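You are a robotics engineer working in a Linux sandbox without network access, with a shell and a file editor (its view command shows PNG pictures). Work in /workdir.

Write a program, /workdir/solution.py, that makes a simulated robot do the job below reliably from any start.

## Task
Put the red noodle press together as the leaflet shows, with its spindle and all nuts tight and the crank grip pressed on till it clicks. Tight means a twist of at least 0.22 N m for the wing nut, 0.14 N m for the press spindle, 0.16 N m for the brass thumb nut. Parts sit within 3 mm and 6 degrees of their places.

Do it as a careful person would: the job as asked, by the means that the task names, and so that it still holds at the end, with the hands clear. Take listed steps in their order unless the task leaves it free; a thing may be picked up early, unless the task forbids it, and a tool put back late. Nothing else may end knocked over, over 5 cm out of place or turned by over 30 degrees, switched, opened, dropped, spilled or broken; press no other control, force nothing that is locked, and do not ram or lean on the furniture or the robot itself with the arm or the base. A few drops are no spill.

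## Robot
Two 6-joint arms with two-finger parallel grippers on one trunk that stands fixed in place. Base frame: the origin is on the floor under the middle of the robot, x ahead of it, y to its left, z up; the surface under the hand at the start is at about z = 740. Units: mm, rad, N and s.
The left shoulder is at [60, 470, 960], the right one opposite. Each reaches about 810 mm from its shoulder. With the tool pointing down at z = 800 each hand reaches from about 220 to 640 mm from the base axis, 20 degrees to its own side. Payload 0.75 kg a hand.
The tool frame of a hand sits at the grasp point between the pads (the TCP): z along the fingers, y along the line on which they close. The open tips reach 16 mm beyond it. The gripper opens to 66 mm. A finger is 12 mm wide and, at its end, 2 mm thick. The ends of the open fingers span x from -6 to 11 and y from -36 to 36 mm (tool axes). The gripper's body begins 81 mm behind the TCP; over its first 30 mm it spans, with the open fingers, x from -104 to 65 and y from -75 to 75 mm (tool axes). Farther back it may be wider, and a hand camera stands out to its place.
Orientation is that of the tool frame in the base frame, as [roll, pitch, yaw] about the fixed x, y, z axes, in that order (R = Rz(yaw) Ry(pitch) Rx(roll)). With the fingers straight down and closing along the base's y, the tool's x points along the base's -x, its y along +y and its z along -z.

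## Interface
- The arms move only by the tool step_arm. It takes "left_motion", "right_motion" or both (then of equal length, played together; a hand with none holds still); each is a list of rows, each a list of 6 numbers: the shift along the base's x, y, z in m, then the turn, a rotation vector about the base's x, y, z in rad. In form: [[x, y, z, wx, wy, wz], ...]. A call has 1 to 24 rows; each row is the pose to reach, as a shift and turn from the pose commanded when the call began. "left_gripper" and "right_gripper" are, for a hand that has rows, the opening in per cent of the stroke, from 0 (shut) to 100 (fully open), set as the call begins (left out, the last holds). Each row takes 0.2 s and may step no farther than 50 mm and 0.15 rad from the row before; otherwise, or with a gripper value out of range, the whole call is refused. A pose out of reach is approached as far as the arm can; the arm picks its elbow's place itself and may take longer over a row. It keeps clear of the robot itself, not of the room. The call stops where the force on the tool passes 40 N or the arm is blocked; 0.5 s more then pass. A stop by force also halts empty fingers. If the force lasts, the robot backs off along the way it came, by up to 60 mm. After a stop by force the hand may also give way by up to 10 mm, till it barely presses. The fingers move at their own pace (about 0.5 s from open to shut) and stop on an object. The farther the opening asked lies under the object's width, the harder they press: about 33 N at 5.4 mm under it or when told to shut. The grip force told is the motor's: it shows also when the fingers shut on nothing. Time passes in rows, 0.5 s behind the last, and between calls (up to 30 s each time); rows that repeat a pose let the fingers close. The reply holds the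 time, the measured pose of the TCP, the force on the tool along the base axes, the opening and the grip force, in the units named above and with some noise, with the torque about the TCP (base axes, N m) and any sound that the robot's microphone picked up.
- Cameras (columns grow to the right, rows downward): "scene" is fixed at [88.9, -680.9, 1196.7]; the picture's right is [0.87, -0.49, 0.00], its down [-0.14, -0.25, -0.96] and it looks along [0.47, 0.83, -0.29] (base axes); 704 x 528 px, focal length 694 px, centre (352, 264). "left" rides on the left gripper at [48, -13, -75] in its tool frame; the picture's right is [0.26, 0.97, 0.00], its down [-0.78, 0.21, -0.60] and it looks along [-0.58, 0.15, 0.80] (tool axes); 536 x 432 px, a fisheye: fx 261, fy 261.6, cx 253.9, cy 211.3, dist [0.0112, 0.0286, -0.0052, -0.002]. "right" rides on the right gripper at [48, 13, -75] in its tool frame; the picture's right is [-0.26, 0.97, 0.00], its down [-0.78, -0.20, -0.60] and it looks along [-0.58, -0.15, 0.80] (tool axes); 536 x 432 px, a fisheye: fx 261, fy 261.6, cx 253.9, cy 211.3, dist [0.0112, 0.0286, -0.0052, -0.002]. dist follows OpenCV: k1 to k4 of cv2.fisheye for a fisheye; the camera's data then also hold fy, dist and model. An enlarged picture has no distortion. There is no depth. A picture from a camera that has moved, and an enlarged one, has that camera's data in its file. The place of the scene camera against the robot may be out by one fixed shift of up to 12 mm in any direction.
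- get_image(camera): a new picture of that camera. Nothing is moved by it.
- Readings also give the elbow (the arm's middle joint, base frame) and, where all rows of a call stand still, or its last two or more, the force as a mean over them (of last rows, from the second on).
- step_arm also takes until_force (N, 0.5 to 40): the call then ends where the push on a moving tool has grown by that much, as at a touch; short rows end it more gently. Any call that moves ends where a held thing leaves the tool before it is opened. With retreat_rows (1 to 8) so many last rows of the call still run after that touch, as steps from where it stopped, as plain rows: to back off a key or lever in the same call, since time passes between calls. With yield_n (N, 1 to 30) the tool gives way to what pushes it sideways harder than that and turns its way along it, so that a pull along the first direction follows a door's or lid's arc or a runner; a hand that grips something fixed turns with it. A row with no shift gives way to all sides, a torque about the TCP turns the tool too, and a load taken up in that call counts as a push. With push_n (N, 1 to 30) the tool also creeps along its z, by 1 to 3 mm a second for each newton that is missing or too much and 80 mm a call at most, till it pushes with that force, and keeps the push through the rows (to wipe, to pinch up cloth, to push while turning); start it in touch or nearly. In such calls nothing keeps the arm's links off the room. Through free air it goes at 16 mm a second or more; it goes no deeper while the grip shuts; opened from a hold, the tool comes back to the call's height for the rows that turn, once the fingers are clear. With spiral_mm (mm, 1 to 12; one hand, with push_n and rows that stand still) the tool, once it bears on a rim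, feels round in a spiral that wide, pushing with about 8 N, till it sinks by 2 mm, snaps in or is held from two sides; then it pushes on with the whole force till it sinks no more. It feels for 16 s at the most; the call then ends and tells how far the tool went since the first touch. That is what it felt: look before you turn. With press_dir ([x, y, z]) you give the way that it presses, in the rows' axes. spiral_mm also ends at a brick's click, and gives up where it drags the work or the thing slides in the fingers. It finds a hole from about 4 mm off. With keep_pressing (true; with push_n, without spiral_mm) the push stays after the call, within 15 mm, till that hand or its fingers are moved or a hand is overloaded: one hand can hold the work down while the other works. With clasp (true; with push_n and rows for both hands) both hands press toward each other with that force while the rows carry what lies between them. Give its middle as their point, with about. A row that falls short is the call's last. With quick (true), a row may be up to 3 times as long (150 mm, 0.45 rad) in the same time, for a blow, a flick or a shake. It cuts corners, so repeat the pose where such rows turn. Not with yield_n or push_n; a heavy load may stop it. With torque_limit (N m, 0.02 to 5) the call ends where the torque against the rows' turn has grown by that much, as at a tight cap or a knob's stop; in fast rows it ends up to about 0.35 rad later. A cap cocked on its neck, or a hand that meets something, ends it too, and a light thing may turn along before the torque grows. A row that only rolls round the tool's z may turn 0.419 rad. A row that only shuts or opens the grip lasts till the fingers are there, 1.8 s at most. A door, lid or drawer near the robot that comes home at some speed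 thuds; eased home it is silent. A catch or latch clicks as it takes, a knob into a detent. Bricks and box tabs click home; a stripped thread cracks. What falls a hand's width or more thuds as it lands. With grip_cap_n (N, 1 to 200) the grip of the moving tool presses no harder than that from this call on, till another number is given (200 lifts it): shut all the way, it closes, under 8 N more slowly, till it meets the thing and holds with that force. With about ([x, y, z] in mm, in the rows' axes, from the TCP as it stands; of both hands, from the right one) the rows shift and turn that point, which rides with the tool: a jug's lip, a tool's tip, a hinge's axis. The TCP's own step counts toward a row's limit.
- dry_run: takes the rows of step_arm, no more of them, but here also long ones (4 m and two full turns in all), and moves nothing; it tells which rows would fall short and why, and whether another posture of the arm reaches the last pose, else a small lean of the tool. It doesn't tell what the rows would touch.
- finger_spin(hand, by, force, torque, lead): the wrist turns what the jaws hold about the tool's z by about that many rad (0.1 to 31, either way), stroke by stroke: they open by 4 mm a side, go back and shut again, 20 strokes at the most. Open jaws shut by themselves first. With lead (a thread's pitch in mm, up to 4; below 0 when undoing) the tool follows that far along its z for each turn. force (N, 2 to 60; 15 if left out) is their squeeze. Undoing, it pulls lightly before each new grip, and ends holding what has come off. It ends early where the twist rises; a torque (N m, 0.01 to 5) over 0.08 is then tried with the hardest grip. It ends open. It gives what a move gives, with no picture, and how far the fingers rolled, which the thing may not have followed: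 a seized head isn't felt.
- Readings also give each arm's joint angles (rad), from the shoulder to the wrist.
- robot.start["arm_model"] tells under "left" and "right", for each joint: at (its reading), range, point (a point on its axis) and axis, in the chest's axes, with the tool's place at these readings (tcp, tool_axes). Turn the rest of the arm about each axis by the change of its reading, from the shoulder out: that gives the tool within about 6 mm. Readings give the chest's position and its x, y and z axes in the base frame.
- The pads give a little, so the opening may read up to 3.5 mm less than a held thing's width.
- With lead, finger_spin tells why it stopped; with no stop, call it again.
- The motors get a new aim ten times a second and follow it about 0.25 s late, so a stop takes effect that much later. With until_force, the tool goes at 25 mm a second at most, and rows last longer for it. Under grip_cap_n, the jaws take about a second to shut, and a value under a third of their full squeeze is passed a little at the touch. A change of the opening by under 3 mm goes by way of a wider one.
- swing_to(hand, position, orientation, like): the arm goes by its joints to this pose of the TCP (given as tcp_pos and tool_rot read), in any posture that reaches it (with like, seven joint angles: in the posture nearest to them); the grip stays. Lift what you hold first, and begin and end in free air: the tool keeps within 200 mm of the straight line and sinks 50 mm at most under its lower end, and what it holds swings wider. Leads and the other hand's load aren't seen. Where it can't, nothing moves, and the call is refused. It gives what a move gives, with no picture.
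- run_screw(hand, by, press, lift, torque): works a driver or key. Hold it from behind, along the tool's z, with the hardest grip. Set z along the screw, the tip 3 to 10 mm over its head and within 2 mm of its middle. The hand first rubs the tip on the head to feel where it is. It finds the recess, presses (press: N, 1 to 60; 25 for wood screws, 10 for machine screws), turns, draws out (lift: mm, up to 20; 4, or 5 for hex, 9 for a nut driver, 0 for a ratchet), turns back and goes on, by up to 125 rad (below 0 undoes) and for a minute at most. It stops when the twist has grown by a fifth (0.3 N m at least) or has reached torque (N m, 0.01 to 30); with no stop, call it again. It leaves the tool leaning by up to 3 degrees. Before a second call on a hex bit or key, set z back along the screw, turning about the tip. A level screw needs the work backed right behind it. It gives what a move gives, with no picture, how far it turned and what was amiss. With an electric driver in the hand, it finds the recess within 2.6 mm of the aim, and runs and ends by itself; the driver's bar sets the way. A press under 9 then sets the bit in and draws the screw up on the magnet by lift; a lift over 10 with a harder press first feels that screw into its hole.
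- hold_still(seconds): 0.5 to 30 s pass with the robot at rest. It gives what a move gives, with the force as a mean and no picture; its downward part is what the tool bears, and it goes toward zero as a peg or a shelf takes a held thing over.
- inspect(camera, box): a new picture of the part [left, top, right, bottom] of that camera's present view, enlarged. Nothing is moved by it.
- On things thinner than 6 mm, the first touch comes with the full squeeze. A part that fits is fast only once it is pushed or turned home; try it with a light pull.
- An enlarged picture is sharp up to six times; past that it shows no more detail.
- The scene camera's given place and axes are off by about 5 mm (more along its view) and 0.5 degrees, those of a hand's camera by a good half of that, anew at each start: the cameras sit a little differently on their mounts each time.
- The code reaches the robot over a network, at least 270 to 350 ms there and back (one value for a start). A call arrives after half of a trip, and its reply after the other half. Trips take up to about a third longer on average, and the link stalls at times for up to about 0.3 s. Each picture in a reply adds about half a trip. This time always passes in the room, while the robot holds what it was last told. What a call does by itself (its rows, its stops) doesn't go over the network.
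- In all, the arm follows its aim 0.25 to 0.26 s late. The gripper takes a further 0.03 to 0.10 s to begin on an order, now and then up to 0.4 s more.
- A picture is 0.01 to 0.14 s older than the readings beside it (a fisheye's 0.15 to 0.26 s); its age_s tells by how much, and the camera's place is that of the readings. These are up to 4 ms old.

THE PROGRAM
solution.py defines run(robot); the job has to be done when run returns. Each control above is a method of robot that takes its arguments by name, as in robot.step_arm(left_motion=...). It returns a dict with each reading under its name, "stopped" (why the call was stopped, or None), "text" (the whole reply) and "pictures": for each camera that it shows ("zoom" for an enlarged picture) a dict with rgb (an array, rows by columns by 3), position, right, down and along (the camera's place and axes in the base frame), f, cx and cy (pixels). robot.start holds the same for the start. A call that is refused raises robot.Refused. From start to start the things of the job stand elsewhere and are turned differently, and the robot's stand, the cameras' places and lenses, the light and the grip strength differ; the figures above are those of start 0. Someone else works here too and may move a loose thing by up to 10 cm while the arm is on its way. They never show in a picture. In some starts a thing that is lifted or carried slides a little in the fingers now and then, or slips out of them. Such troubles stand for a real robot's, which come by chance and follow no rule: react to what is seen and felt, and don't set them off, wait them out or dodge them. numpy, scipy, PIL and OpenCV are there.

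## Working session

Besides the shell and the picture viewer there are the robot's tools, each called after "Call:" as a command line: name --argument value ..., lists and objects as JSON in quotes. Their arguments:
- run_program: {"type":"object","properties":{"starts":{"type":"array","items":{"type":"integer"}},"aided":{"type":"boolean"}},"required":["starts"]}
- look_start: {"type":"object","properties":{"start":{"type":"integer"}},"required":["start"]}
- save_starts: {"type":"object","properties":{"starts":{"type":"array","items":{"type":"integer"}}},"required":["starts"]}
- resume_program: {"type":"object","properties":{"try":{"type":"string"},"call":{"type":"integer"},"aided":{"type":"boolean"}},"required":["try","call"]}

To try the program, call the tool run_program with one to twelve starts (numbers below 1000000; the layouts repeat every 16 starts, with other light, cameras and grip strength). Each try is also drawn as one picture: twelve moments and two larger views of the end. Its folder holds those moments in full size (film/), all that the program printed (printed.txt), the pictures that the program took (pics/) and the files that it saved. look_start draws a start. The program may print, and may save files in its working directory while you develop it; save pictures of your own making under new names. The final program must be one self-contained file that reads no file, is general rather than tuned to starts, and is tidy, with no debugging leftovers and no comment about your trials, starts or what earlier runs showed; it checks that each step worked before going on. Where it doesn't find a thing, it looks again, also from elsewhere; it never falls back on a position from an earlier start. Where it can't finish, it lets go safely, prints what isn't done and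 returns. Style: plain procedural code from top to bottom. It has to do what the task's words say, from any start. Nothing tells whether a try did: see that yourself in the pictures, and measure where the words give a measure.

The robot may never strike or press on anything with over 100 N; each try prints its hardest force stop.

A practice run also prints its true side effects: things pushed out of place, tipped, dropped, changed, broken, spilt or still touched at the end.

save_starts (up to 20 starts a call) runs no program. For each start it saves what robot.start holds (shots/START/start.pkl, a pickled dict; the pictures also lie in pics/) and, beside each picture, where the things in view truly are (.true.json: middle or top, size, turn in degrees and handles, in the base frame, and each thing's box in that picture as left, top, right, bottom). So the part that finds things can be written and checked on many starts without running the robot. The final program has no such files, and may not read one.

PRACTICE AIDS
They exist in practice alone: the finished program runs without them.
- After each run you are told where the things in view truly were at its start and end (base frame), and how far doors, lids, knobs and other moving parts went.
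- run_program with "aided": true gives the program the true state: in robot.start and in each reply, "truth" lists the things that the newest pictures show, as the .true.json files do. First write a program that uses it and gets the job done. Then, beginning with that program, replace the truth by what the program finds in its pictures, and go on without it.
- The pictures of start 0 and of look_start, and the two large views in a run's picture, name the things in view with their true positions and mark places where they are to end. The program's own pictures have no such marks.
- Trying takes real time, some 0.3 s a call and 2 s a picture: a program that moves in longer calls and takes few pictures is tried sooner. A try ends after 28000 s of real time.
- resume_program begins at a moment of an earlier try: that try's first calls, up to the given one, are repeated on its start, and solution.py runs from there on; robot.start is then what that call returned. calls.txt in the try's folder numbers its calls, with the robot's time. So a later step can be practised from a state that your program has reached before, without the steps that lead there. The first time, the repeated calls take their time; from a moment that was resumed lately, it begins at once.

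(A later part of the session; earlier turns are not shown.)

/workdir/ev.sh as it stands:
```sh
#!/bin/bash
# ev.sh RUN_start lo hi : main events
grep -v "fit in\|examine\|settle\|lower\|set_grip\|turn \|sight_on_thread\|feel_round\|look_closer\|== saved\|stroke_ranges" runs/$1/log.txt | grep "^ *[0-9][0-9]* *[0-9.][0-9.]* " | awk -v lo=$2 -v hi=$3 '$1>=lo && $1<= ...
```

```bash
cd /workdir; ls; ./ev.sh 031_start146 180 300 220
```

```text
bench.py
build.sh
dev.py
devsrc
dry.py
edit.py
ev.sh
lint.py
mc.py
mont.py
pics
plan_view.py
rd.py
runs
shots
solution.py
src
src_031
start0
summ.sh
tq.py
 185  422   follow wing nut 1 shift [-4,-9,0] now [638,15,740] handy False
 187  433 PRINT wing nut 1: the spindle sits askew in the fingers
 202  463 TAKE spindle cost 10.4 right z[0,-0,-0] at [449,-123,744] to [449,-123,744] False
 210  498 PRINT wing nut 1: the spindle has shifted in the fingers
 212  500 PRINT wing nut 1: the spindle isn't seen in the fingers
 213  500 PRINT wing nut 1: the spindle isn't seen in the fingers
 238  548   find_again spindle [448,-122,744]
 240  583   sight_seated sieve True [1,-1,-0] lean 0.6 yaw 2.7 
 240  583 TAKE spindle cost 10.4 right z[-0,0,-0] at [448,-122,744] to [448,-122,744] False
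 250  626   follow wing nut 1 shift now [639,16,740] handy False
 259  651   follow wing nut 1 shift [16,-23,0] now [658,0,740] handy False
 267  686   follow wing nut 1 shift [-26,12,0] now [648,15,740] handy False
 280  718 TAKE spindle cost 11.6 left z[0,-0,-0] at [449,-121,744] to [449,-121,744] False
 291  754   follow wing nut 1 shift now [648,13,740] handy False
 298  777   follow wing nut 1 shift [-12,-26,0] now [641,-2,740] handy False
```

```bash
cd /workdir; cat src/j_handle.py
```

```text
# ---------------------------------------------------------------- taking parts and putting them in place

# How some parts feel for their seats: the radius of each circling, and the turn (degrees) before it.
SEARCHES = {"wheel": ((1.2, 0), (1.2, -8), (1.2, 16), (2.5, -8)), "cross head": ((1.5, 0), (3.0, 0), (4.5, 0))}


def freedom_of(kind, pose, shift, lean, spin):
    """Rows of freedom for a part: shifts along the base axes, leans and, unless it is round, its spin."""
    rows = np.zeros((6, 6))
    rows[:3, :3], rows[3:, 3:] = np.diag(np.ones(3) * shift), (pose[:3, :3] * (lean, lean, spin * (kind in PERIODS))).T
    return rows[rows.any(1)]


def sight_part(job, arm, name):
    """Find a part on the table from close by; False if it isn't where it was."""
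    kind, pose = kind_of(name), job["things"][name]
    view = photograph(job, arm, rim_of(kind, pose), 28)
    screens = view["fingers"] + [body for body in bodies_of(job, [name]) if length((body[1] - pose)[:3, 3]) < 150]
    freedom = freedom_of(kind, pose, (3, 3, 1.2), 0.03 if kind == "spindle" or lean_of(pose) > 0.03 else 0.003, 0.1)
    share, found = 0, pose
    for spin in (0, 0.3, -0.3)[:3 if kind in GRIP_SIDES and standing(pose) else 1]:
        trial = shifted(pose @ turning(2, spin), (found - pose)[:3, 3])
        motion, fitting, _ = locate(view, [(SHAPES[kind], trial)], carry(trial, GRIPS[kind][0]), freedom, screens, 4)
        if fitting > share:
            share, found = fitting, motion @ trial
        if share > 0.55:
            break
    if share > 0.42:
        job["things"][name] = with_pin([view], kind, found, 0.08)
    else:
        job["misses"].append((kind, pose))
    return share > 0.42


def set_grip(job, arm, opening):
    go(job, arm, [], opening, wait=1)


def holding(arm):
    return arm["load"] is not None and 2.5 < arm["opening"] < arm["width"] + 3


def levelled(pose, point):
    """The pose set upright about the given point of its own."""
    turn = turning(2, yaw_of(pose))
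    return shifted(turn, carry(pose, point) - carry(turn, point))


def take(job, move):
    """Pick a part up with the grip of this move, unless a close look shows that the grip doesn't suit."""
    name, arm, (spot, width, opening, _) = move["name"], move["arm"], move["pinch"]
    kind, job["move"] = kind_of(name), move

    def grip_on(pose):
        return (levelled(pose, spot) if standing(pose) else pose) @ move["grip"]

    planned = grip_on(job["things"][name])
    travel(job, arm, drawn_back(planned), opening)
    if not sight_part(job, arm, name):
        raise Setback("the %s was no longer where it had been" % kind)
    goal, arm["pinch"] = grip_on(job["things"][name]), move["pinch"]
    room = clearance(job, arm, joints_for(arm, goal), opening, bodies_of(job, [name]))
    if room < -0.5 or length(rotation_vector(goal @ inverse(planned))) > 1:
        return
    job["touched"].add(name)
    glide(job, arm, drawn_back(goal, 0.3), 8.0)
    glide(job, arm, drawn_back(goal, 0.12), 4.0)
    settle(job, arm, goal, 0.9)
    held = inverse(tool_now(arm)) @ job["things"][name]
    set_grip(job, arm, 0)
    if not -5 < arm["opening"] - width < 3:
        raise Setback("the fingers closed to %.0f mm on the %s" % (arm["opening"], kind))
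    held[1, 3] -= carry(held, spot)[1]
    del job["things"][name]
    arm.update(load=(name, held), width=arm["opening"], unseen=0)
    glide(job, arm, shifted(goal, lift_for(name) * UP), 8.0)


def sight_load(job, arm, view):
    """Find how the held part sits in the fingers, even if it has slid down or swung round in them."""
    name, held = arm["load"]
    kind, tool = kind_of(name), tool_now(arm)
    pivot, best, found = carry(tool, TIP - 4 * UP), 0.36, None
    slips = [(0, 0)] * 2 + [(10, 0), (20, 0), (30, 0), (0, 25), (0, -25), (10, 25), (10, -25), (0, 50), (0, -50)]
    for index, (slide, pitch) in enumerate(slips):
        pose, doubt = about(pivot, -slide * UP, pitch * DEG * tool[:3, 1]) @ tool @ held, 4 if index else 1
        rows = np.diag([0.8 * doubt, 0.5, 0.8 * doubt, 0.012, 0.025 * doubt, 0.012])
        freedom = np.c_[rows[:, :3] @ tool[:3, :3].T, rows[:, 3:] @ tool[:3, :3].T]
        if kind in ("wing nut", "spindle", "wheel", "thumb nut"):
            freedom = np.r_[freedom, [np.r_[0, 0, 0, (0.3 if slide else 0.05) * pose[:3, 2]]]]
        motion, share, _ = locate(view, [(SHAPES[kind], pose)], pivot, freedom, view["fingers"] + press_bodies(job))
        if share > best + 0.08 * (index > 1) and distance_to([(SHAPES[kind], motion @ pose)], pivot[None])[0] < 8:
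            best, found = share, motion @ pose
        if best > (0.5 if index else 0.55):
            break
    arm["unseen"] = arm["unseen"] + 1 if found is None else 0
    if found is None:
        raise Setback("the %s isn't seen in the fingers" % kind)
    arm["load"] = (name, inverse(tool) @ found)


def look_at_load(job, arm):
    sight_load(job, arm, photograph(job, arm, rim_of(kind_of(arm["load"][0]), tool_now(arm) @ arm["load"][1])))


def askew(job, arm):
    """Whether the held part sits so far from the chosen grip that it has to be taken anew."""
    gap, (spot, width, _, _) = job["move"]["grip"] @ arm["load"][1], arm["pinch"]
    return lean_of(gap) > 8 * DEG or length(carry(gap, spot) - spot) > 6.5 or arm["opening"] < width - 5


def check_hold(job, arm):
    if askew(job, arm):
        raise Setback("the %s sits askew in the fingers" % kind_of(arm["load"][0]))


def sight_press(job, name, view, pivot, screens):
    """The small motion that takes the press, without this part, from where it is thought to be to where it is seen."""
    motion, share, _ = locate(view, press_bodies(job, name), pivot, np.diag([2.0] * 3 + [0.005] * 3), view["fingers"] + screens)
    return motion if share > 0.4 else np.eye(4)


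def aim_load(job, arm, seat):
    """Look at the held part and the press together; returns the tool's pose that puts the part in its seat."""
    name = arm["load"][0]
    kind, mouth = kind_of(name), seat[:3, 3] + SEATS[name][2] * UP
    points = np.r_[rim_of(kind, tool_now(arm) @ arm["load"][1]), ball_points(mouth, 42)]
    view = photograph(job, arm, points, 5)
    sight_load(job, arm, view)
    check_hold(job, arm)
    screens, mate = [(SHAPES[kind], tool_now(arm) @ arm["load"][1])], SEATS[name][0]
    motion = sight_press(job, name, view, mouth, screens)
    if mate != "stand":
        screens += view["fingers"] + [(body, motion @ pose) for body, pose in press_bodies(job, mate)]
        finer, share, _ = locate(view, [(SHAPES[mate], motion @ job["things"][mate])], mouth,
                                 freedom_of(mate, seat, (0.8, 0.8, 0.3), 0, 0.03), screens)
        motion = finer @ motion if share > 0.45 else motion
    return motion @ seat @ inverse(arm["load"][1])


def height_above(arm, goal):
    origin = arm["load"][1][:3, 3]
    return (carry(tool_now(arm), origin) - carry(goal, origin))[2]


def lower(job, arm, goal, start, end):
    """Lower the held part from one height above its seat to another; returns by how much it stays behind."""
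    top = shifted(goal, start * UP)
    go(job, arm, straight(arm, top, shifted(goal, end * UP), 3.0), since=joints_for(arm, top))
    return height_above(arm, goal) - end


def feel_round(job, arm, goal, height, radius):
    """Circle with a light push, so that the part drops in where it fits; returns by how much it stays behind."""
    angles = np.linspace(0, 4 * np.pi, 22)
    circling = radius * np.sin(np.linspace(0, np.pi, 22))[:, None] ** 0.5 * np.c_[np.cos(angles), np.sin(angles), 0 * angles]
    path = joints_for(arm, shifted(goal, np.nan_to_num(circling) + height * UP))
    go(job, arm, path, since=path[0])
    return height_above(arm, goal) - height


def insert(job, arm, goal, depth):
    """Let the held part down by the depth, to where it should come to rest; False if it sticks on the way."""
    origin = arm["load"][1][:3, 3]
    searches = SEARCHES.get(arm["load"][0], ((1.5, 0), (3.0, 0)))
    glide(job, arm, shifted(goal, (depth + 7) * UP), 4.0)
    settle(job, arm, shifted(goal, (depth + 3) * UP), 0.6, origin)
    heights = np.r_[depth + 3, np.arange(depth - 9, 0, -14), -4]
    for start, stop in zip(heights, heights[1:]):
        behind, allowed = lower(job, arm, goal, start, stop), 6.3 if stop > 0 else 7.3
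        for radius, degrees in searches:
            if behind > allowed:
                goal = about(carry(goal, origin), turn=degrees * DEG * UP) @ goal
                behind = feel_round(job, arm, goal, stop, radius)
        if behind > allowed:
            return False
    return True


def press_on(job, arm, goal):
    """Bear down on the held crank grip, a little harder each time, till it clicks; then ease off and open."""
    joints, force = joints_for(arm, shifted(goal, -4 * UP)), 0
    while not clicked(job) and force < 10:
        force += 2
        go(job, arm, [joints] * 2, since=joints, push=(force - 1, force))
    if not clicked(job):
        glide(job, arm, shifted(goal, 28 * UP), 5.0)
        raise Setback("the crank grip doesn't click on")
    go(job, arm, [joints_now(arm)] * 2, GRIPS["crank grip"][1] + 9, since=joints_now(arm), push=(force / 2, 0))


def clicked(job):
    return max(job["heard"].rfind("snap"), job["heard"].rfind("click")) > job["heard"].rfind("pop")


def draw_back(job, arm):
    """Draw the hand back from a grip, or lift its load, as far as the arm reaches."""
    tool = tool_now(arm)
    path = straight(arm, tool, shifted(tool, 20 * UP) if arm["load"] else drawn_back(tool), 8.0)
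    if in_range(path[0]):
        go(job, arm, path[np.cumprod(in_range(path)) > 0])


def let_go(job, arm):
    """Stop pushing, open the fingers and draw the hand back."""
    name, held = arm["load"]
    job["things"][name], arm["load"] = tool_now(arm) @ held, None
    go(job, arm, [joints_now(arm)] * 2, release_opening(kind_of(name), arm["pinch"][1]), since=joints_now(arm))
    draw_back(job, arm)


def put_down(job, arm, pose):
    """Set the held part down on the table."""
    name = arm["load"][0]
    travel(job, arm, shifted(pose @ inverse(arm["load"][1]), lift_for(name) * UP))
    look_at_load(job, arm)
    goal = pose @ inverse(arm["load"][1])
    if name != "spindle" or not standing(pose):
        settle(job, arm, shifted(goal, 5 * UP), 1.0, arm["load"][1][:3, 3])
        lower(job, arm, goal, 5, -1.5)
    elif not insert(job, arm, goal, 45):
        raise Setback("the spindle doesn't go back into its block")
    let_go(job, arm)
    left = job["things"][name]
    job["things"][name] = upright(*left[:2, 3], pose[2, 3], yaw_of(left)) if standing(pose) else pose


def feel_down(job, arm):
    """Lower a part that can't be made out in the fingers till it bears on a free spot of the table."""
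    goal = spare_place(job, arm) @ inverse(arm["load"][1])
    travel(job, arm, shifted(goal, 56 * UP))
    for height in range(56, 0, -8):
        if lower(job, arm, goal, height, height - 8) > 6.5:
            break


def sight_seated(job, arm, name):
    """Find a part that was left on the press, where it was let go or in its seat; False if it isn't seen there."""
    kind, left = kind_of(name), job["things"][name]
    home = upright(*seat_of(job, name)[:3, 3], yaw_of(left))
    view = photograph(job, arm, np.r_[rim_of(kind, left), ball_points(home[:3, 3], 55)], 5)
    motion = sight_press(job, name, view, home[:3, 3], [(SHAPES[kind], left)])
    screens, results = view["fingers"] + [(body, motion @ place) for body, place in press_bodies(job, name)], []
    trials = [(left, (1, 1, 2), 0.02), (motion @ home, (1, 1, 2), 0.02), (shifted(left, 4 * UP), (2.5, 2.5, 2.5), 0.09)]
    if kind == "sieve":
        trials += [(motion @ seat_of(job, name) @ frame((-back, 0, 0), (0, 0, yaw)), (6, 2, 0.5), 0.02)
                   for back in (10, 35) for yaw in (0, 0.25, -0.25)]
    for index, (pose, shift, lean) in enumerate(trials):
        if index < 2 or max(result[0] for result in results) < 0.48:
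            freedom = freedom_of(kind, pose, shift, lean, 0.005 if kind in THREADS else 0.05)
            change, share, _ = locate(view, [(SHAPES[kind], pose)], pose[:3, 3], freedom, screens)
            results.append((share - 0.04 * (index > 1), inverse(motion) @ change @ pose))
    share, pose = max(results, key=lambda result: result[0])
    job["things"][name] = inverse(motion) @ with_pin([view], kind, motion @ pose, 0.18) if share > 0.4 else left
    return share > 0.4


def seated(job, name):
    """Whether the part, as last seen, is down in its seat; that guides all parts but the sieve, which has a stop."""
    gap = inverse(seat_of(job, name)) @ job["things"][name]
    return (length(gap[:2, 3]) < 4.5 and abs(gap[2, 3]) < 2.4 and lean_of(gap) < 4.5 * DEG
            and (name != "sieve" or (gap[0, 3] > -0.5 and abs(yaw_of(gap)) < 4 * DEG))
            and (name != "crank grip" or clicked(job)))


def slide_in(job, arm, seat):
    """Bring the held sieve in under the platform and slide it between the rails up to their stop."""
    ahead, loose = seat[:3, 0], bodies_of(job, ["stand"])
    starts = [far for far in (80, 60, 40) if distance_to(loose, rim_of("sieve", seat) - far * ahead + 26 * UP).min() > 5]
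    travel(job, arm, shifted(seat @ inverse(arm["load"][1]), 26 * UP - max(starts, default=20) * ahead))
    goal = aim_load(job, arm, seat)
    slide = max([far for far in (40, 25, 12) if distance_to(loose, rim_of("sieve", seat) - far * ahead).min() > 5], default=6)
    settle(job, arm, shifted(goal, 11 * UP - slide * ahead), 0.7, arm["load"][1][:3, 3])
    glide(job, arm, shifted(goal, 2.5 * UP - slide * ahead), 4.0)
    short, beyond = shifted(goal, 2 * UP - 6 * ahead), shifted(goal, 5 * ahead - UP)
    settle(job, arm, short, 0.9, arm["load"][1][:3, 3], 3)
    go(job, arm, straight(arm, short, beyond, 2.0), since=joints_for(arm, short))


def fit_part(job, arm, seat):
    """Bring the held part over its seat and let it down as far as it goes freely; returns the tool's pose there."""
    name = arm["load"][0]
    rest = THREADS[kind_of(name)][1] if kind_of(name) in THREADS else CATCH * (name == "crank grip")
    depth = SEATS[name][2] - rest
    travel(job, arm, shifted(seat @ inverse(arm["load"][1]), (rest + depth + 14) * UP))
    for _ in range(3):
        goal = shifted(aim_load(job, arm, seat), rest * UP)
        if insert(job, arm, goal, depth):
            return goal
        glide(job, arm, shifted(goal, (depth + 8) * UP), 5.0)
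    raise Setback("the %s doesn't go into its seat" % kind_of(name))
```

```bash
cd /workdir; ./ev.sh 031_start146 100 186 220; echo ...; ./ev.sh 031_start146 298 410 220; cat ev.sh; cat src/l_rake.py
```

```text
 110  248   sight_seated barrel True [0,-0,0] lean 0.0 yaw 60.2 
 110  248 TAKE piston cost 1.7 left z[0,0,-0] at [457,244,740] to [513,69,883] [-0,-0,-100] True
 130  285   sight_seated piston True [1,-0,-0] lean 0.3 yaw -89.9 
 130  285 TAKE cross head cost 1.8 left z[0,-0,-0] at [333,279,740] to [512,70,940] True
 156  330   sight_seated cross head True [0,-0,-0] lean 0.2 yaw 0.1 
 156  330 TAKE spindle cost 11.4 left z[0,-0,-0] at [449,-122,744] to [449,-122,744] False
 168  371   follow wing nut 1 shift now [643,31,740] handy False
 176  394   follow wing nut 1 shift [-12,-26,0] now [639,16,740] handy False
 185  422   follow wing nut 1 shift [-4,-9,0] now [638,15,740] handy False
...
 298  777   follow wing nut 1 shift [-12,-26,0] now [641,-2,740] handy False
 313  811 TAKE spindle cost 7.8 right z[-0,0,-0] at [449,-123,744] to [449,-123,744] False
 324  845   follow wing nut 1 shift now [641,-0,740] handy False
 333  869   follow wing nut 1 shift [5,-8,0] now [646,-6,740] handy False
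 343  895   follow wing nut 1 shift [2,-28,0] now [654,-18,740] handy False
 352  929   follow wing nut 1 shift [-28,-2,0] now [636,-10,740] handy False
 359  950   follow wing nut 1 shift [2,-28,0] now [644,-25,740] handy False
 368  973   follow wing nut 1 shift [2,-28,0] now [653,-41,740] handy False
 377  994   follow wing nut 1 shift [-28,-2,0] now [630,-35,740] handy False
 386 1013   follow wing nut 1 shift [2,-28,0] now [640,-53,740] handy False
 395 1031   follow wing nut 1 shift [2,-28,0] now [646,-69,740] handy True
 408 1061 PRINT wing nut 1: the spindle doesn't go back into its block
 408 1061 Traceback (most recent call last):
#!/bin/bash
# ev.sh RUN_start lo hi : main events
grep -v "fit in\|examine\|settle\|lower\|set_grip\|turn \|sight_on_thread\|feel_round\|look_closer\|== saved\|stroke_ranges" runs/$1/log.txt | grep "^ *[0-9][0-9]* *[0-9.][0-9.]* " | awk -v lo=$2 -v hi=$3 '$1>=lo && $1<=hi' | sed 's/\.[0-9] / /; s/ \[0.0, 0.0, -\?[0-9.]*\]//g; s/\.[0-9]\([],]\)/\1/g; s/, /,/g' | cut -c1-${4:-130}
# ---------------------------------------------------------------- making room
# Behind the stand the fingers don't reach the table, but the spindle, held as a stick, does.

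# Where the stick can be set into a part to drag it, and the room it has there; other parts are pushed.
HOOKS = {"ring": ([(0, 0, 1.5)], 16), "sieve": ([(0, 0, 7)], 26),
         "wheel": ([(18.6 * a, 18.6 * b, 1.5) for a, b in SQUARE], 7)}
PUSH_GAP = 8.0
RAKE_WAYS = turning(2, AZIMUTHS[::3] + 5 * DEG)[:, :3, 0]
# The stick's tip goes ahead, so that it tips nothing over; it may also lean aside, at a cost.
LEANS = np.array([(8, 0, 0), (8, 20, 0.4), (8, -20, 0.4), (24, 0, 0.5), (22, 22, 0.8), (22, -22, 0.8)])
STICK_LEANS = np.array([[frame(turn=(ahead * np.cross(way, UP) + aside * way) * DEG) for ahead, aside, _ in LEANS]
                        for way in RAKE_WAYS])


def without(job, *names):
    return {**job, "things": {name: pose for name, pose in job["things"].items() if name not in names}}


def in_its_turn(job, name):
    """The job with just those loose things on the table that will be there when this part is due."""
    things = {"spindle": shifted(job["things"]["block"], 4 * UP), **job["things"]}
    return without({**job, "things": things}, *to_do(job)[:to_do(job).index(name)])


def handy(job, name, shift=0 * UP):
    """Whether a hand can take the part up from the table, with some room to spare, were it shifted so."""
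    kind, pose, job = kind_of(name), shifted(job["things"][name], shift), in_its_turn(job, name)
    return any(table_costs(job, arm, name, pose, pinch, TILTS if standing(pose) else ANY_TILTS).min() < 3.2
               for pinch in [main_pinch(kind)] + PINCHES.get(kind, []) for arm in job["arms"].values())


def well_out(job, name, shift=0 * UP):
    """Whether the part is handy even if it lies a little off."""
    return all(handy(job, name, shift + 7 * way) for way in RAKE_WAYS[::3])


def openness(job, name, spot):
    """From how many sides a hand could take the part up at this spot."""
    (middle, _, opening, _), job = GRIPS[kind_of(name)], in_its_turn(job, name)
    grips = shifted(grip_pose(middle * UP, AZIMUTHS[:, None], TILTS[4:7]), spot * (1, 1, 0) + TABLE * UP)
    costs = [way_costs(job, arm, [grips, drawn_back(grips)], opening, bodies_of(job, [name])) for arm in job["arms"].values()]
    return np.interp(np.min(costs, 2), (1.2, 2.5), (1, 0)).sum(1).max()


def stick_starts(kind, pose):
    """Where the stick's tip may come down (choice, way, 3), and how far it goes before the part moves."""
    if kind in HOOKS:
        return carry(pose, HOOKS[kind][0])[:, None] + 0 * RAKE_WAYS, HOOKS[kind][1]
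    middle = carry(pose, middle_of(SHAPES[kind])) * (1, 1, 0) + (TABLE + 1.5) * UP
    rim = rim_of(kind, pose) - middle
    behind = np.where(abs(np.cross(RAKE_WAYS[:, None], rim)[..., 2]) < 12, -RAKE_WAYS @ rim.T, 0).max(1)
    return (middle - (behind[:, None] + 5 + PUSH_GAP) * RAKE_WAYS)[None], PUSH_GAP


def rake_strokes(job, arm, name, pose, held, run):
    """(cost, the part's shift, the tool's poses) for each way in which this hand can rake the part so far."""
    kind, others = kind_of(name), bodies_of(job, [name, "spindle"])
    shifts, (starts, gap), rim = RAKE_WAYS * run, stick_starts(kind, pose), rim_of(kind, pose)
    rims = rim + np.multiply.outer((0, 0.5, 1), shifts)[:, :, None]
    x, y, _ = np.moveaxis(carry(inverse(job["things"]["stand"]), rims), -1, 0)
    room = np.minimum.reduce([distance_to(others, rims, 20.0), 170 - x, x + 285, 290 - abs(y)]).min(-1)
    ends, rise = starts + shifts + gap * RAKE_WAYS, (rim[:, 2].max() - TABLE + 14) * UP
    tips = np.stack([starts + rise, starts, ends, ends + rise - 4 * RAKE_WAYS])[..., None, None, :]
    sticks = tips[1:3] + np.arange(5, 100, 10)[:, None] * STICK_LEANS[:, :, None, :3, 2]
    free = (distance_to(others, sticks, 11.0).min((0, -1)) > 10) & (room.min(0) > min(room[0, 0] - 0.5, 5))[:, None]
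    turns = turning(2, np.arctan2(*(pose[:3, 3] - arm["shoulder"])[1::-1]) + np.arange(-6, 7) * 10 * DEG)
    poses = shifted(STICK_LEANS[:, :, None] @ turns @ turning(2, -yaw_of(inverse(held))) @ inverse(held), tips + UP)
    costs = np.where(free, LEANS[:, 2], np.inf)[..., None] + np.zeros(len(turns))
    costs += way_costs(job, arm, list(poses), GRIPS["spindle"][1], others + [(SHAPES[kind], pose)], costs)
    best = [np.unravel_index(costs[:, way].argmin(), costs[:, way].shape) for way in range(len(shifts))]
    return [(costs[choice, way, lean, side] + 3 / max(room[2, way], 2), shifts[way], poses[:, choice, way, lean, side])
            for way, (choice, lean, side) in enumerate(best) if np.isfinite(costs[choice, way, lean, side])]


def stick_moves(job):
    """For each hand that can, the move that takes the spindle from its block with the flattest grip, and back."""
    pose, pinch, moves = levelled(job["things"]["spindle"], 0 * UP), main_pinch("spindle"), {}
    for hand, arm in job["arms"].items():
        for tilt, costs in zip(TILTS, table_costs(job, arm, "spindle", pose, pinch).T):
            if costs.min() < 1.5:
                moves[hand] = {"name": "spindle", "arm": arm, "pinch": pinch, "pose": pose, "final": False,
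                               "grip": grip_pose(pinch[0], AZIMUTHS[costs.argmin()], tilt)}
    return moves


def plan_rake(job, name, moves, busy=None):
    """Search for the cheapest series of strokes to an open place; returns the first one's move, with its poses."""
    start, seen, sides, best = job["things"][name], set(), {}, {"cost": np.inf}
    longest = 48 if kind_of(name) in HOOKS else 21 + GRIPS[kind_of(name)][1] / 2
    queue = [(3.0 * (hand != busy), 0 * UP, hand, None) for hand in moves]
    while queue and len(seen) < 250:
        cost, shift, hand, first = queue.pop(np.argmin([entry[0] for entry in queue]))
        cell = tuple(np.rint(shift[:2] / 14))
        if cost >= best["cost"] or (cell, hand) in seen:
            continue
        seen.add((cell, hand))
        if cell not in sides:
            sides[cell] = openness(job, name, start[:3, 3] + shift)
        total = cost + 0.4 * max(6 - sides[cell], 0) ** 2
        if first and sides[cell] > min(sides[0, 0] + 0.5, 2) and total < best["cost"]:
            best = cheapest([best, {**first, "cost": total + 4 * (not well_out(job, name, shift))}])
        if sides[cell] < 6 or not first:
            queue += [(cost + 3, shift, other, first) for other in moves if other != hand]
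            queue += [(cost + toll, shift + step, hand, first or {**moves[hand], "stroke": poses, "shift": step})
                      for run in (longest, 0.6 * longest, 0.35 * longest)[:1 if first else 3] for toll, step, poses in rake_strokes(
                          job, moves[hand]["arm"], name, shifted(start, shift), inverse(moves[hand]["grip"]), run)]
    return best


def follow(job, arm, name, shift):
    """Find the raked part anew, which should have gone by this shift."""
    expected, views, side = shifted(job["things"][name], shift), [], np.sign(arm["shoulder"][1])
    middle, guesses = carry(expected, middle_of(SHAPES[kind_of(name)])), [job["things"][name], expected]
    spots = work_area(job)[length((work_area(job) - middle)[:, :2]) < 110]
    for elevation, swing, spread in ((0.95, -0.5, 0.42), (0.8, -0.8, 0.5), (1.1, 0.0, 0.5), (0.9, 0.5, 0.55)):
        job["things"][name] = expected
        view = view_from(job, arm, np.r_[middle[:2], TABLE + 15], 500 * spread + 30, elevation, side * swing, spread=spread)
        views += [view] if view else []
        del job["things"][name]
        search(job, [name], views, spots, len(views) > 1 or not standing(expected), guesses=guesses)
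        if name in job["things"]:
            return
    raise Setback("the %s isn't seen where it was raked" % kind_of(name))


def rake(job, name, move):
    """Take the spindle and drag or push the part with it, for as long as this hand is the best for it."""
    arm, moves, shift = move["arm"], stick_moves(job), 0 * UP
    take(job, move)
    job["touched"].add(name)
    for _ in range(10 if arm["load"] else 0):
        follow(job, arm, name, shift)
        if well_out(job, name):
            break
        plan = plan_rake(job, name, moves, arm["hand"])
        if plan.get("arm") is not arm:
            break
        travel(job, arm, plan["stroke"][0])
        look_at_load(job, arm)
        check_hold(job, arm)
        tip, shift = arm["load"][1][:3, 3], plan["shift"]
        slip = carry(plan["stroke"][1], inverse(move["grip"])[:3, 3]) - carry(plan["stroke"][1], tip)
        _, start, end, above = shifted(plan["stroke"], slip)
        glide(job, arm, shifted(start, 5 * UP), 6.0)
        settle(job, arm, start, 1.2, tip, 3)
        go(job, arm, np.r_[straight(arm, start, end, 5.0), straight(arm, end, above, 8.0)])


def ready(job, name):
    """Whether the part is handy and, if it is the next one, has a good way to a seat that overhangs no other."""
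    if name == "sieve":
        shadow = rim_of(name, seat_of(job, name)) * (1, 1, 0) + (TABLE + 3) * UP
        if distance_to(bodies_of(job, ["stand", name]), shadow).min() < 5:
            return False
    return handy(job, name) and (name != to_do(job)[0] or plan_move(job, name)["cost"] < 10)


def raking_move(job, name):
    if name == "spindle" or "spindle" in job["fitted"] or "spindle" not in job["things"] or handy(job, name):
        return cheapest([])
    return plan_rake(job, name, stick_moves(job))


def make_room(job, name):
    """Take up a neighbour that is in the part's way, or rake the part out; False if neither would help."""
    if "spindle" in job["things"] and "spindle" not in job["fitted"] and not standing(job["things"]["spindle"]):
        best = aside_move(job, "spindle")
    else:
        best = raking_move(job, name)
    spots = np.array([job["things"][name][:3, 3]] + [job["things"]["stand"][:3, 3]] * (name == "sieve"))
    for other in to_do(job):
        if other in job["things"] and other not in (name, "spindle") and length(spots - job["things"][other][:3, 3]).min() < 170:
            trial = without(job, other)
            cost = 3 + (0 if ready(trial, name) else raking_move(trial, name)["cost"])
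            if cost < best["cost"]:
                move = aside_move(job, other)
                best = {**move, "cost": cost} if np.isfinite(move["cost"]) else best
    if "stroke" in best:
        rake(job, name, best)
    elif np.isfinite(best["cost"]):
        take(job, best)
    return np.isfinite(best["cost"])


def fetch(job, name):
    """Take up a part that lies far back, to put it down in front; False if it doesn't or there is no good grip."""
    far_back = (inverse(job["things"]["stand"]) @ job["things"][name])[0, 3] > 20
    move = aside_move(job, name) if far_back else cheapest([])
    if move["cost"] < 8:
        take(job, move)
    return move["cost"] < 8
```

```bash
cd /workdir; cat src/m_job.py; ls runs/031_start146 runs/031_start146/fits | head -150 | tr '\n' ' '
```

```text
# ---------------------------------------------------------------- the job

def carrier(job):
    return next((arm for arm in job["arms"].values() if arm["load"]), None)


def near_seat(job, name):
    gap = (job["things"].get(name, np.eye(4)) - seat_of(job, name))[:3, 3]
    return length(gap[:2]) < (55 if name == "sieve" else 12) and -15 < gap[2] < SEATS[name][2] + 25


def take_next(job, name):
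    """Take up the part, or whatever has to be moved first; the later parts are got out while the spindle can rake."""
    for other in [name] + list(PARTS[-3:]) * (name == "spindle"):
        job["move"] = {"name": other}
        if other not in job["things"]:
            raise Setback("the %s isn't found" % kind_of(other))
        if job["cleared"].count(other) < 8 and (not ready(job, other) and make_room(job, other)
                                                or other != name and fetch(job, other)):
            job["cleared"].append(other)
            return
    job["move"], move = {"name": name}, plan_move(job, name)
    if np.isinf(move["cost"]):
        raise Setback("no grip can bring the %s to its seat" % kind_of(name))
    take(job, move)


def bring(job, name):
    """Take the part up, by way of a handier place if need be; returns the arm and the pose to give it."""
    for _ in range(24):
        if not carrier(job):
            take_next(job, name)
        elif job["move"]["final"]:
            return carrier(job), job["move"]["pose"]
        else:
            put_down(job, carrier(job), job["move"]["pose"])
    raise Setback("the %s can't be brought into a good grip" % kind_of(name))


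def add_part(job, name):
    """Do what is left to do for this part, and check that it sits as it should."""
    kind = kind_of(name)
    if not (near_seat(job, name) and (kind in THREADS or seated(job, name))):
        arm, seat = bring(job, name)
        job["heard"] = ""
        goal = slide_in(job, arm, seat) if name == "sieve" else fit_part(job, arm, seat)
        if name == "crank grip":
            press_on(job, arm, goal)
        if kind in THREADS:
            start_thread(job, arm, goal)
        else:
            let_go(job, arm)
    if kind in THREADS:
        screw_down(job, job["last arm"], name)
    if not sight_seated(job, job["last arm"], name):
        raise Setback("the %s isn't seen in its seat" % kind)
    if not seated(job, name):
        raise Setback("the %s isn't home" % kind)
    pose, seat, play = job["things"][name], seat_of(job, name)[:3, 3], 1.9 if name == "barrel" else 0.6
    job["things"][name] = upright(*(seat + np.clip(pose[:3, 3] - seat, -play, play) * (1, 1, 0)), yaw_of(pose))
    job["fitted"].append(name)


def back_off(job, arm):
    if clearance(job, arm, joints_now(arm), arm["opening"], bodies_of(job), arm["load"]) < 10:
        draw_back(job, arm)


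def look_at_seat(job, name):
    """Look from two sides whether the part is on the press."""
    spot = job["things"][name][:3, 3]
    for arm in (job["last arm"], other_arm(job, job["last arm"])):
        pose = viewpoint(job, arm, spot, 170, job["chance"].uniform(0.35, 0.65), job["chance"].uniform(-0.4, 0.4))
        if pose is not None:
            travel(job, arm, pose, STROKE)
            if sight_seated(job, arm, name):
                return True
    return False


def check_sieve(job):
    """The sieve lies loose on the stand; if two looks show it knocked out of its seat, it is to be fitted again."""
    if "sieve" not in job["fitted"]:
        return
    home, job["move"] = job["things"]["sieve"], {"name": "sieve"}
    if all(look_at_seat(job, "sieve") and not seated(job, "sieve") for _ in range(2)):
        job["fitted"].remove("sieve")
    else:
        job["things"]["sieve"] = home


def release(job, arm, opening):
    """Open the fingers at least so far, where they are, and take the hand away from what is near."""
    if arm["load"]:
        job["things"][arm["load"][0]], arm["load"] = tool_now(arm) @ arm["load"][1], None
    if arm["opening"] < opening - 5:
        drive(job, arm, [], opening, wait=1)
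    back_off(job, arm)


def recover(job, repeated):
    """After a setback, free the hands and make sure where the part is that they dealt with."""
    name, arm = job["move"]["name"], carrier(job)
    if arm and holding(arm):
        back_off(job, arm)
        if arm["unseen"] < 2:
            if arm["opening"] < arm["pinch"][1] - 5:
                look_at_load(job, arm)
            if repeated or askew(job, arm):
                job["move"].update(pose=spare_place(job, arm), final=False)
            return
        feel_down(job, arm)
    for each in job["arms"].values():
        release(job, each, release_opening(kind_of(name), stroke_opening(kind_of(name)) - 9))
    if name in job["fitted"]:
        return
    due = name == to_do(job)[0]
    if not (due and near_seat(job, name) and look_at_seat(job, name)):
        find_again(job, name)
    if due and name not in job["things"]:
        job["things"][name] = seat_of(job, name)
        if not look_at_seat(job, name):
            del job["things"][name]
    if arm:
        check_sieve(job)


def assemble(job):
    survey(job)
    setbacks, troubled = [], False
    while to_do(job) and setbacks.count(to_do(job)[0]) < 12:
        name = to_do(job)[0]
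        try:
            if troubled:
                recover(job, setbacks.count(name) % 3 == 2)
            troubled = False
            add_part(job, to_do(job)[0])
            if not to_do(job):
                check_sieve(job)
        except (Setback, job["robot"].Refused) as setback:
            print("%s: %s" % (name, setback))
            setbacks, troubled = setbacks + [name], True


def clear_hands(job):
    """Set down whatever is still held and take both hands away."""
    for arm in sorted(job["arms"].values(), key=lambda arm: arm is not carrier(job)):
        for _ in range(3):
            try:
                if holding(arm) and arm["unseen"]:
                    feel_down(job, arm)
                elif holding(arm):
                    put_down(job, arm, spare_place(job, arm))
                release(job, arm, 45)
                park(job, arm)
                break
            except (Setback, job["robot"].Refused) as setback:
                print(setback)


def run(robot):
    job = start_job(robot)
    try:
        assemble(job)
    except (Setback, robot.Refused) as setback:
        print(setback)
    clear_hands(job)
    print("Not done: " + ", ".join(to_do(job)) if to_do(job) else "The noodle press is put together.")
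runs/031_start146: calls.txt film film.png fits job_barrel.pkl job_crosshead.pkl job_die.pkl job_piston.pkl job_ring.pkl job_sieve.pkl job_survey.pkl log.txt pics printed.txt solution.py trace.pkl  runs/031_start146/fits: 0000_001.jpg 0000_002.jpg 0000_003.jpg 0000_004.jpg 0003_006.jpg 0004_005.jpg 0006_007.jpg 0008_008.jpg 0010_026.jpg 0010_028.jpg 0010_032.jpg 0010_035.jpg 0010_036.jpg 0010_038.jpg 0012_016.jpg 0012_018.jpg 0012_020.jpg 0012_021.jpg 0012_022.jpg 0012_025.jpg 0012_029.jpg 0012_039.jpg 0012_040.jpg 0014_015.jpg 0014_017.jpg 0014_019.jpg 0017_010.jpg 0017_024.jpg 0018_009.jpg 0020_011.jpg 0022_012.jpg 0022_027.jpg 0022_033.jpg 0022_034.jpg 0022_037.jpg 0024_013.jpg 0024_041.jpg 0026_014.jpg 0026_031.jpg 0026_042.jpg 0026_043.jpg 0026_044.jpg 0028_023.jpg 0028_030.jpg 0037_045.jpg 0044_046.jpg 0044_047.jpg 0057_048.jpg 0057_049.jpg 0057_050.jpg 0059_051.jpg 0066_052.jpg 0066_053.jpg 0075_054.jpg 0075_055.jpg 0075_056.jpg 0077_057.jpg 0084_058.jpg 0084_059.jpg 0084_060.jpg 0093_061.jpg 0093_062.jpg 0093_063.jpg 0095_064.jpg 0103_065.jpg 0103_066.jpg 0103_067.jpg 0110_068.jpg 0110_069.jpg 0110_070.jpg 0112_071.jpg 0123_072.jpg 0123_073.jpg 0123_074.jpg 0130_075.jpg 0130_076.jpg 0130_077.jpg 0132_078.jpg 0143_079.jpg 0143_080.jpg 0156_081.jpg 0156_082.jpg 0156_083.jpg 0159_084.jpg 0170_085.jpg 0176_086.jpg 0176_087.jpg 0178_088.jpg 0185_089.jpg 0185_090.jpg 0187_091.jpg 0187_092.jpg 0190_093.jpg 0190_094.jpg 0205_095.jpg 0212_096.jpg 0212_097.jpg 0212_098.jpg 0212_099.jpg 0212_100.jpg 0212_101.jpg 0212_102.jpg 0212_103.jpg 0212_104.jpg 0212_105.jpg 0212_106.jpg 0213_107.jpg 0213_108.jpg 0213_109.jpg 0213_110.jpg 0213_111.jpg 0213_112.jpg 0213_113.jpg 0213_114.jpg 0213_115.jpg 0213_116.jpg 0213_117.jpg 0240_118.jpg 0240_119.jpg 0240_120.jpg 0243_121.jpg 0252_122.jpg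 0257_123.jpg 0257_124.jpg 0259_125.jpg 0261_126.jpg 0267_127.jpg 0269_128.jpg 0283_129.jpg 0293_130.jpg 0298_131.jpg 
```

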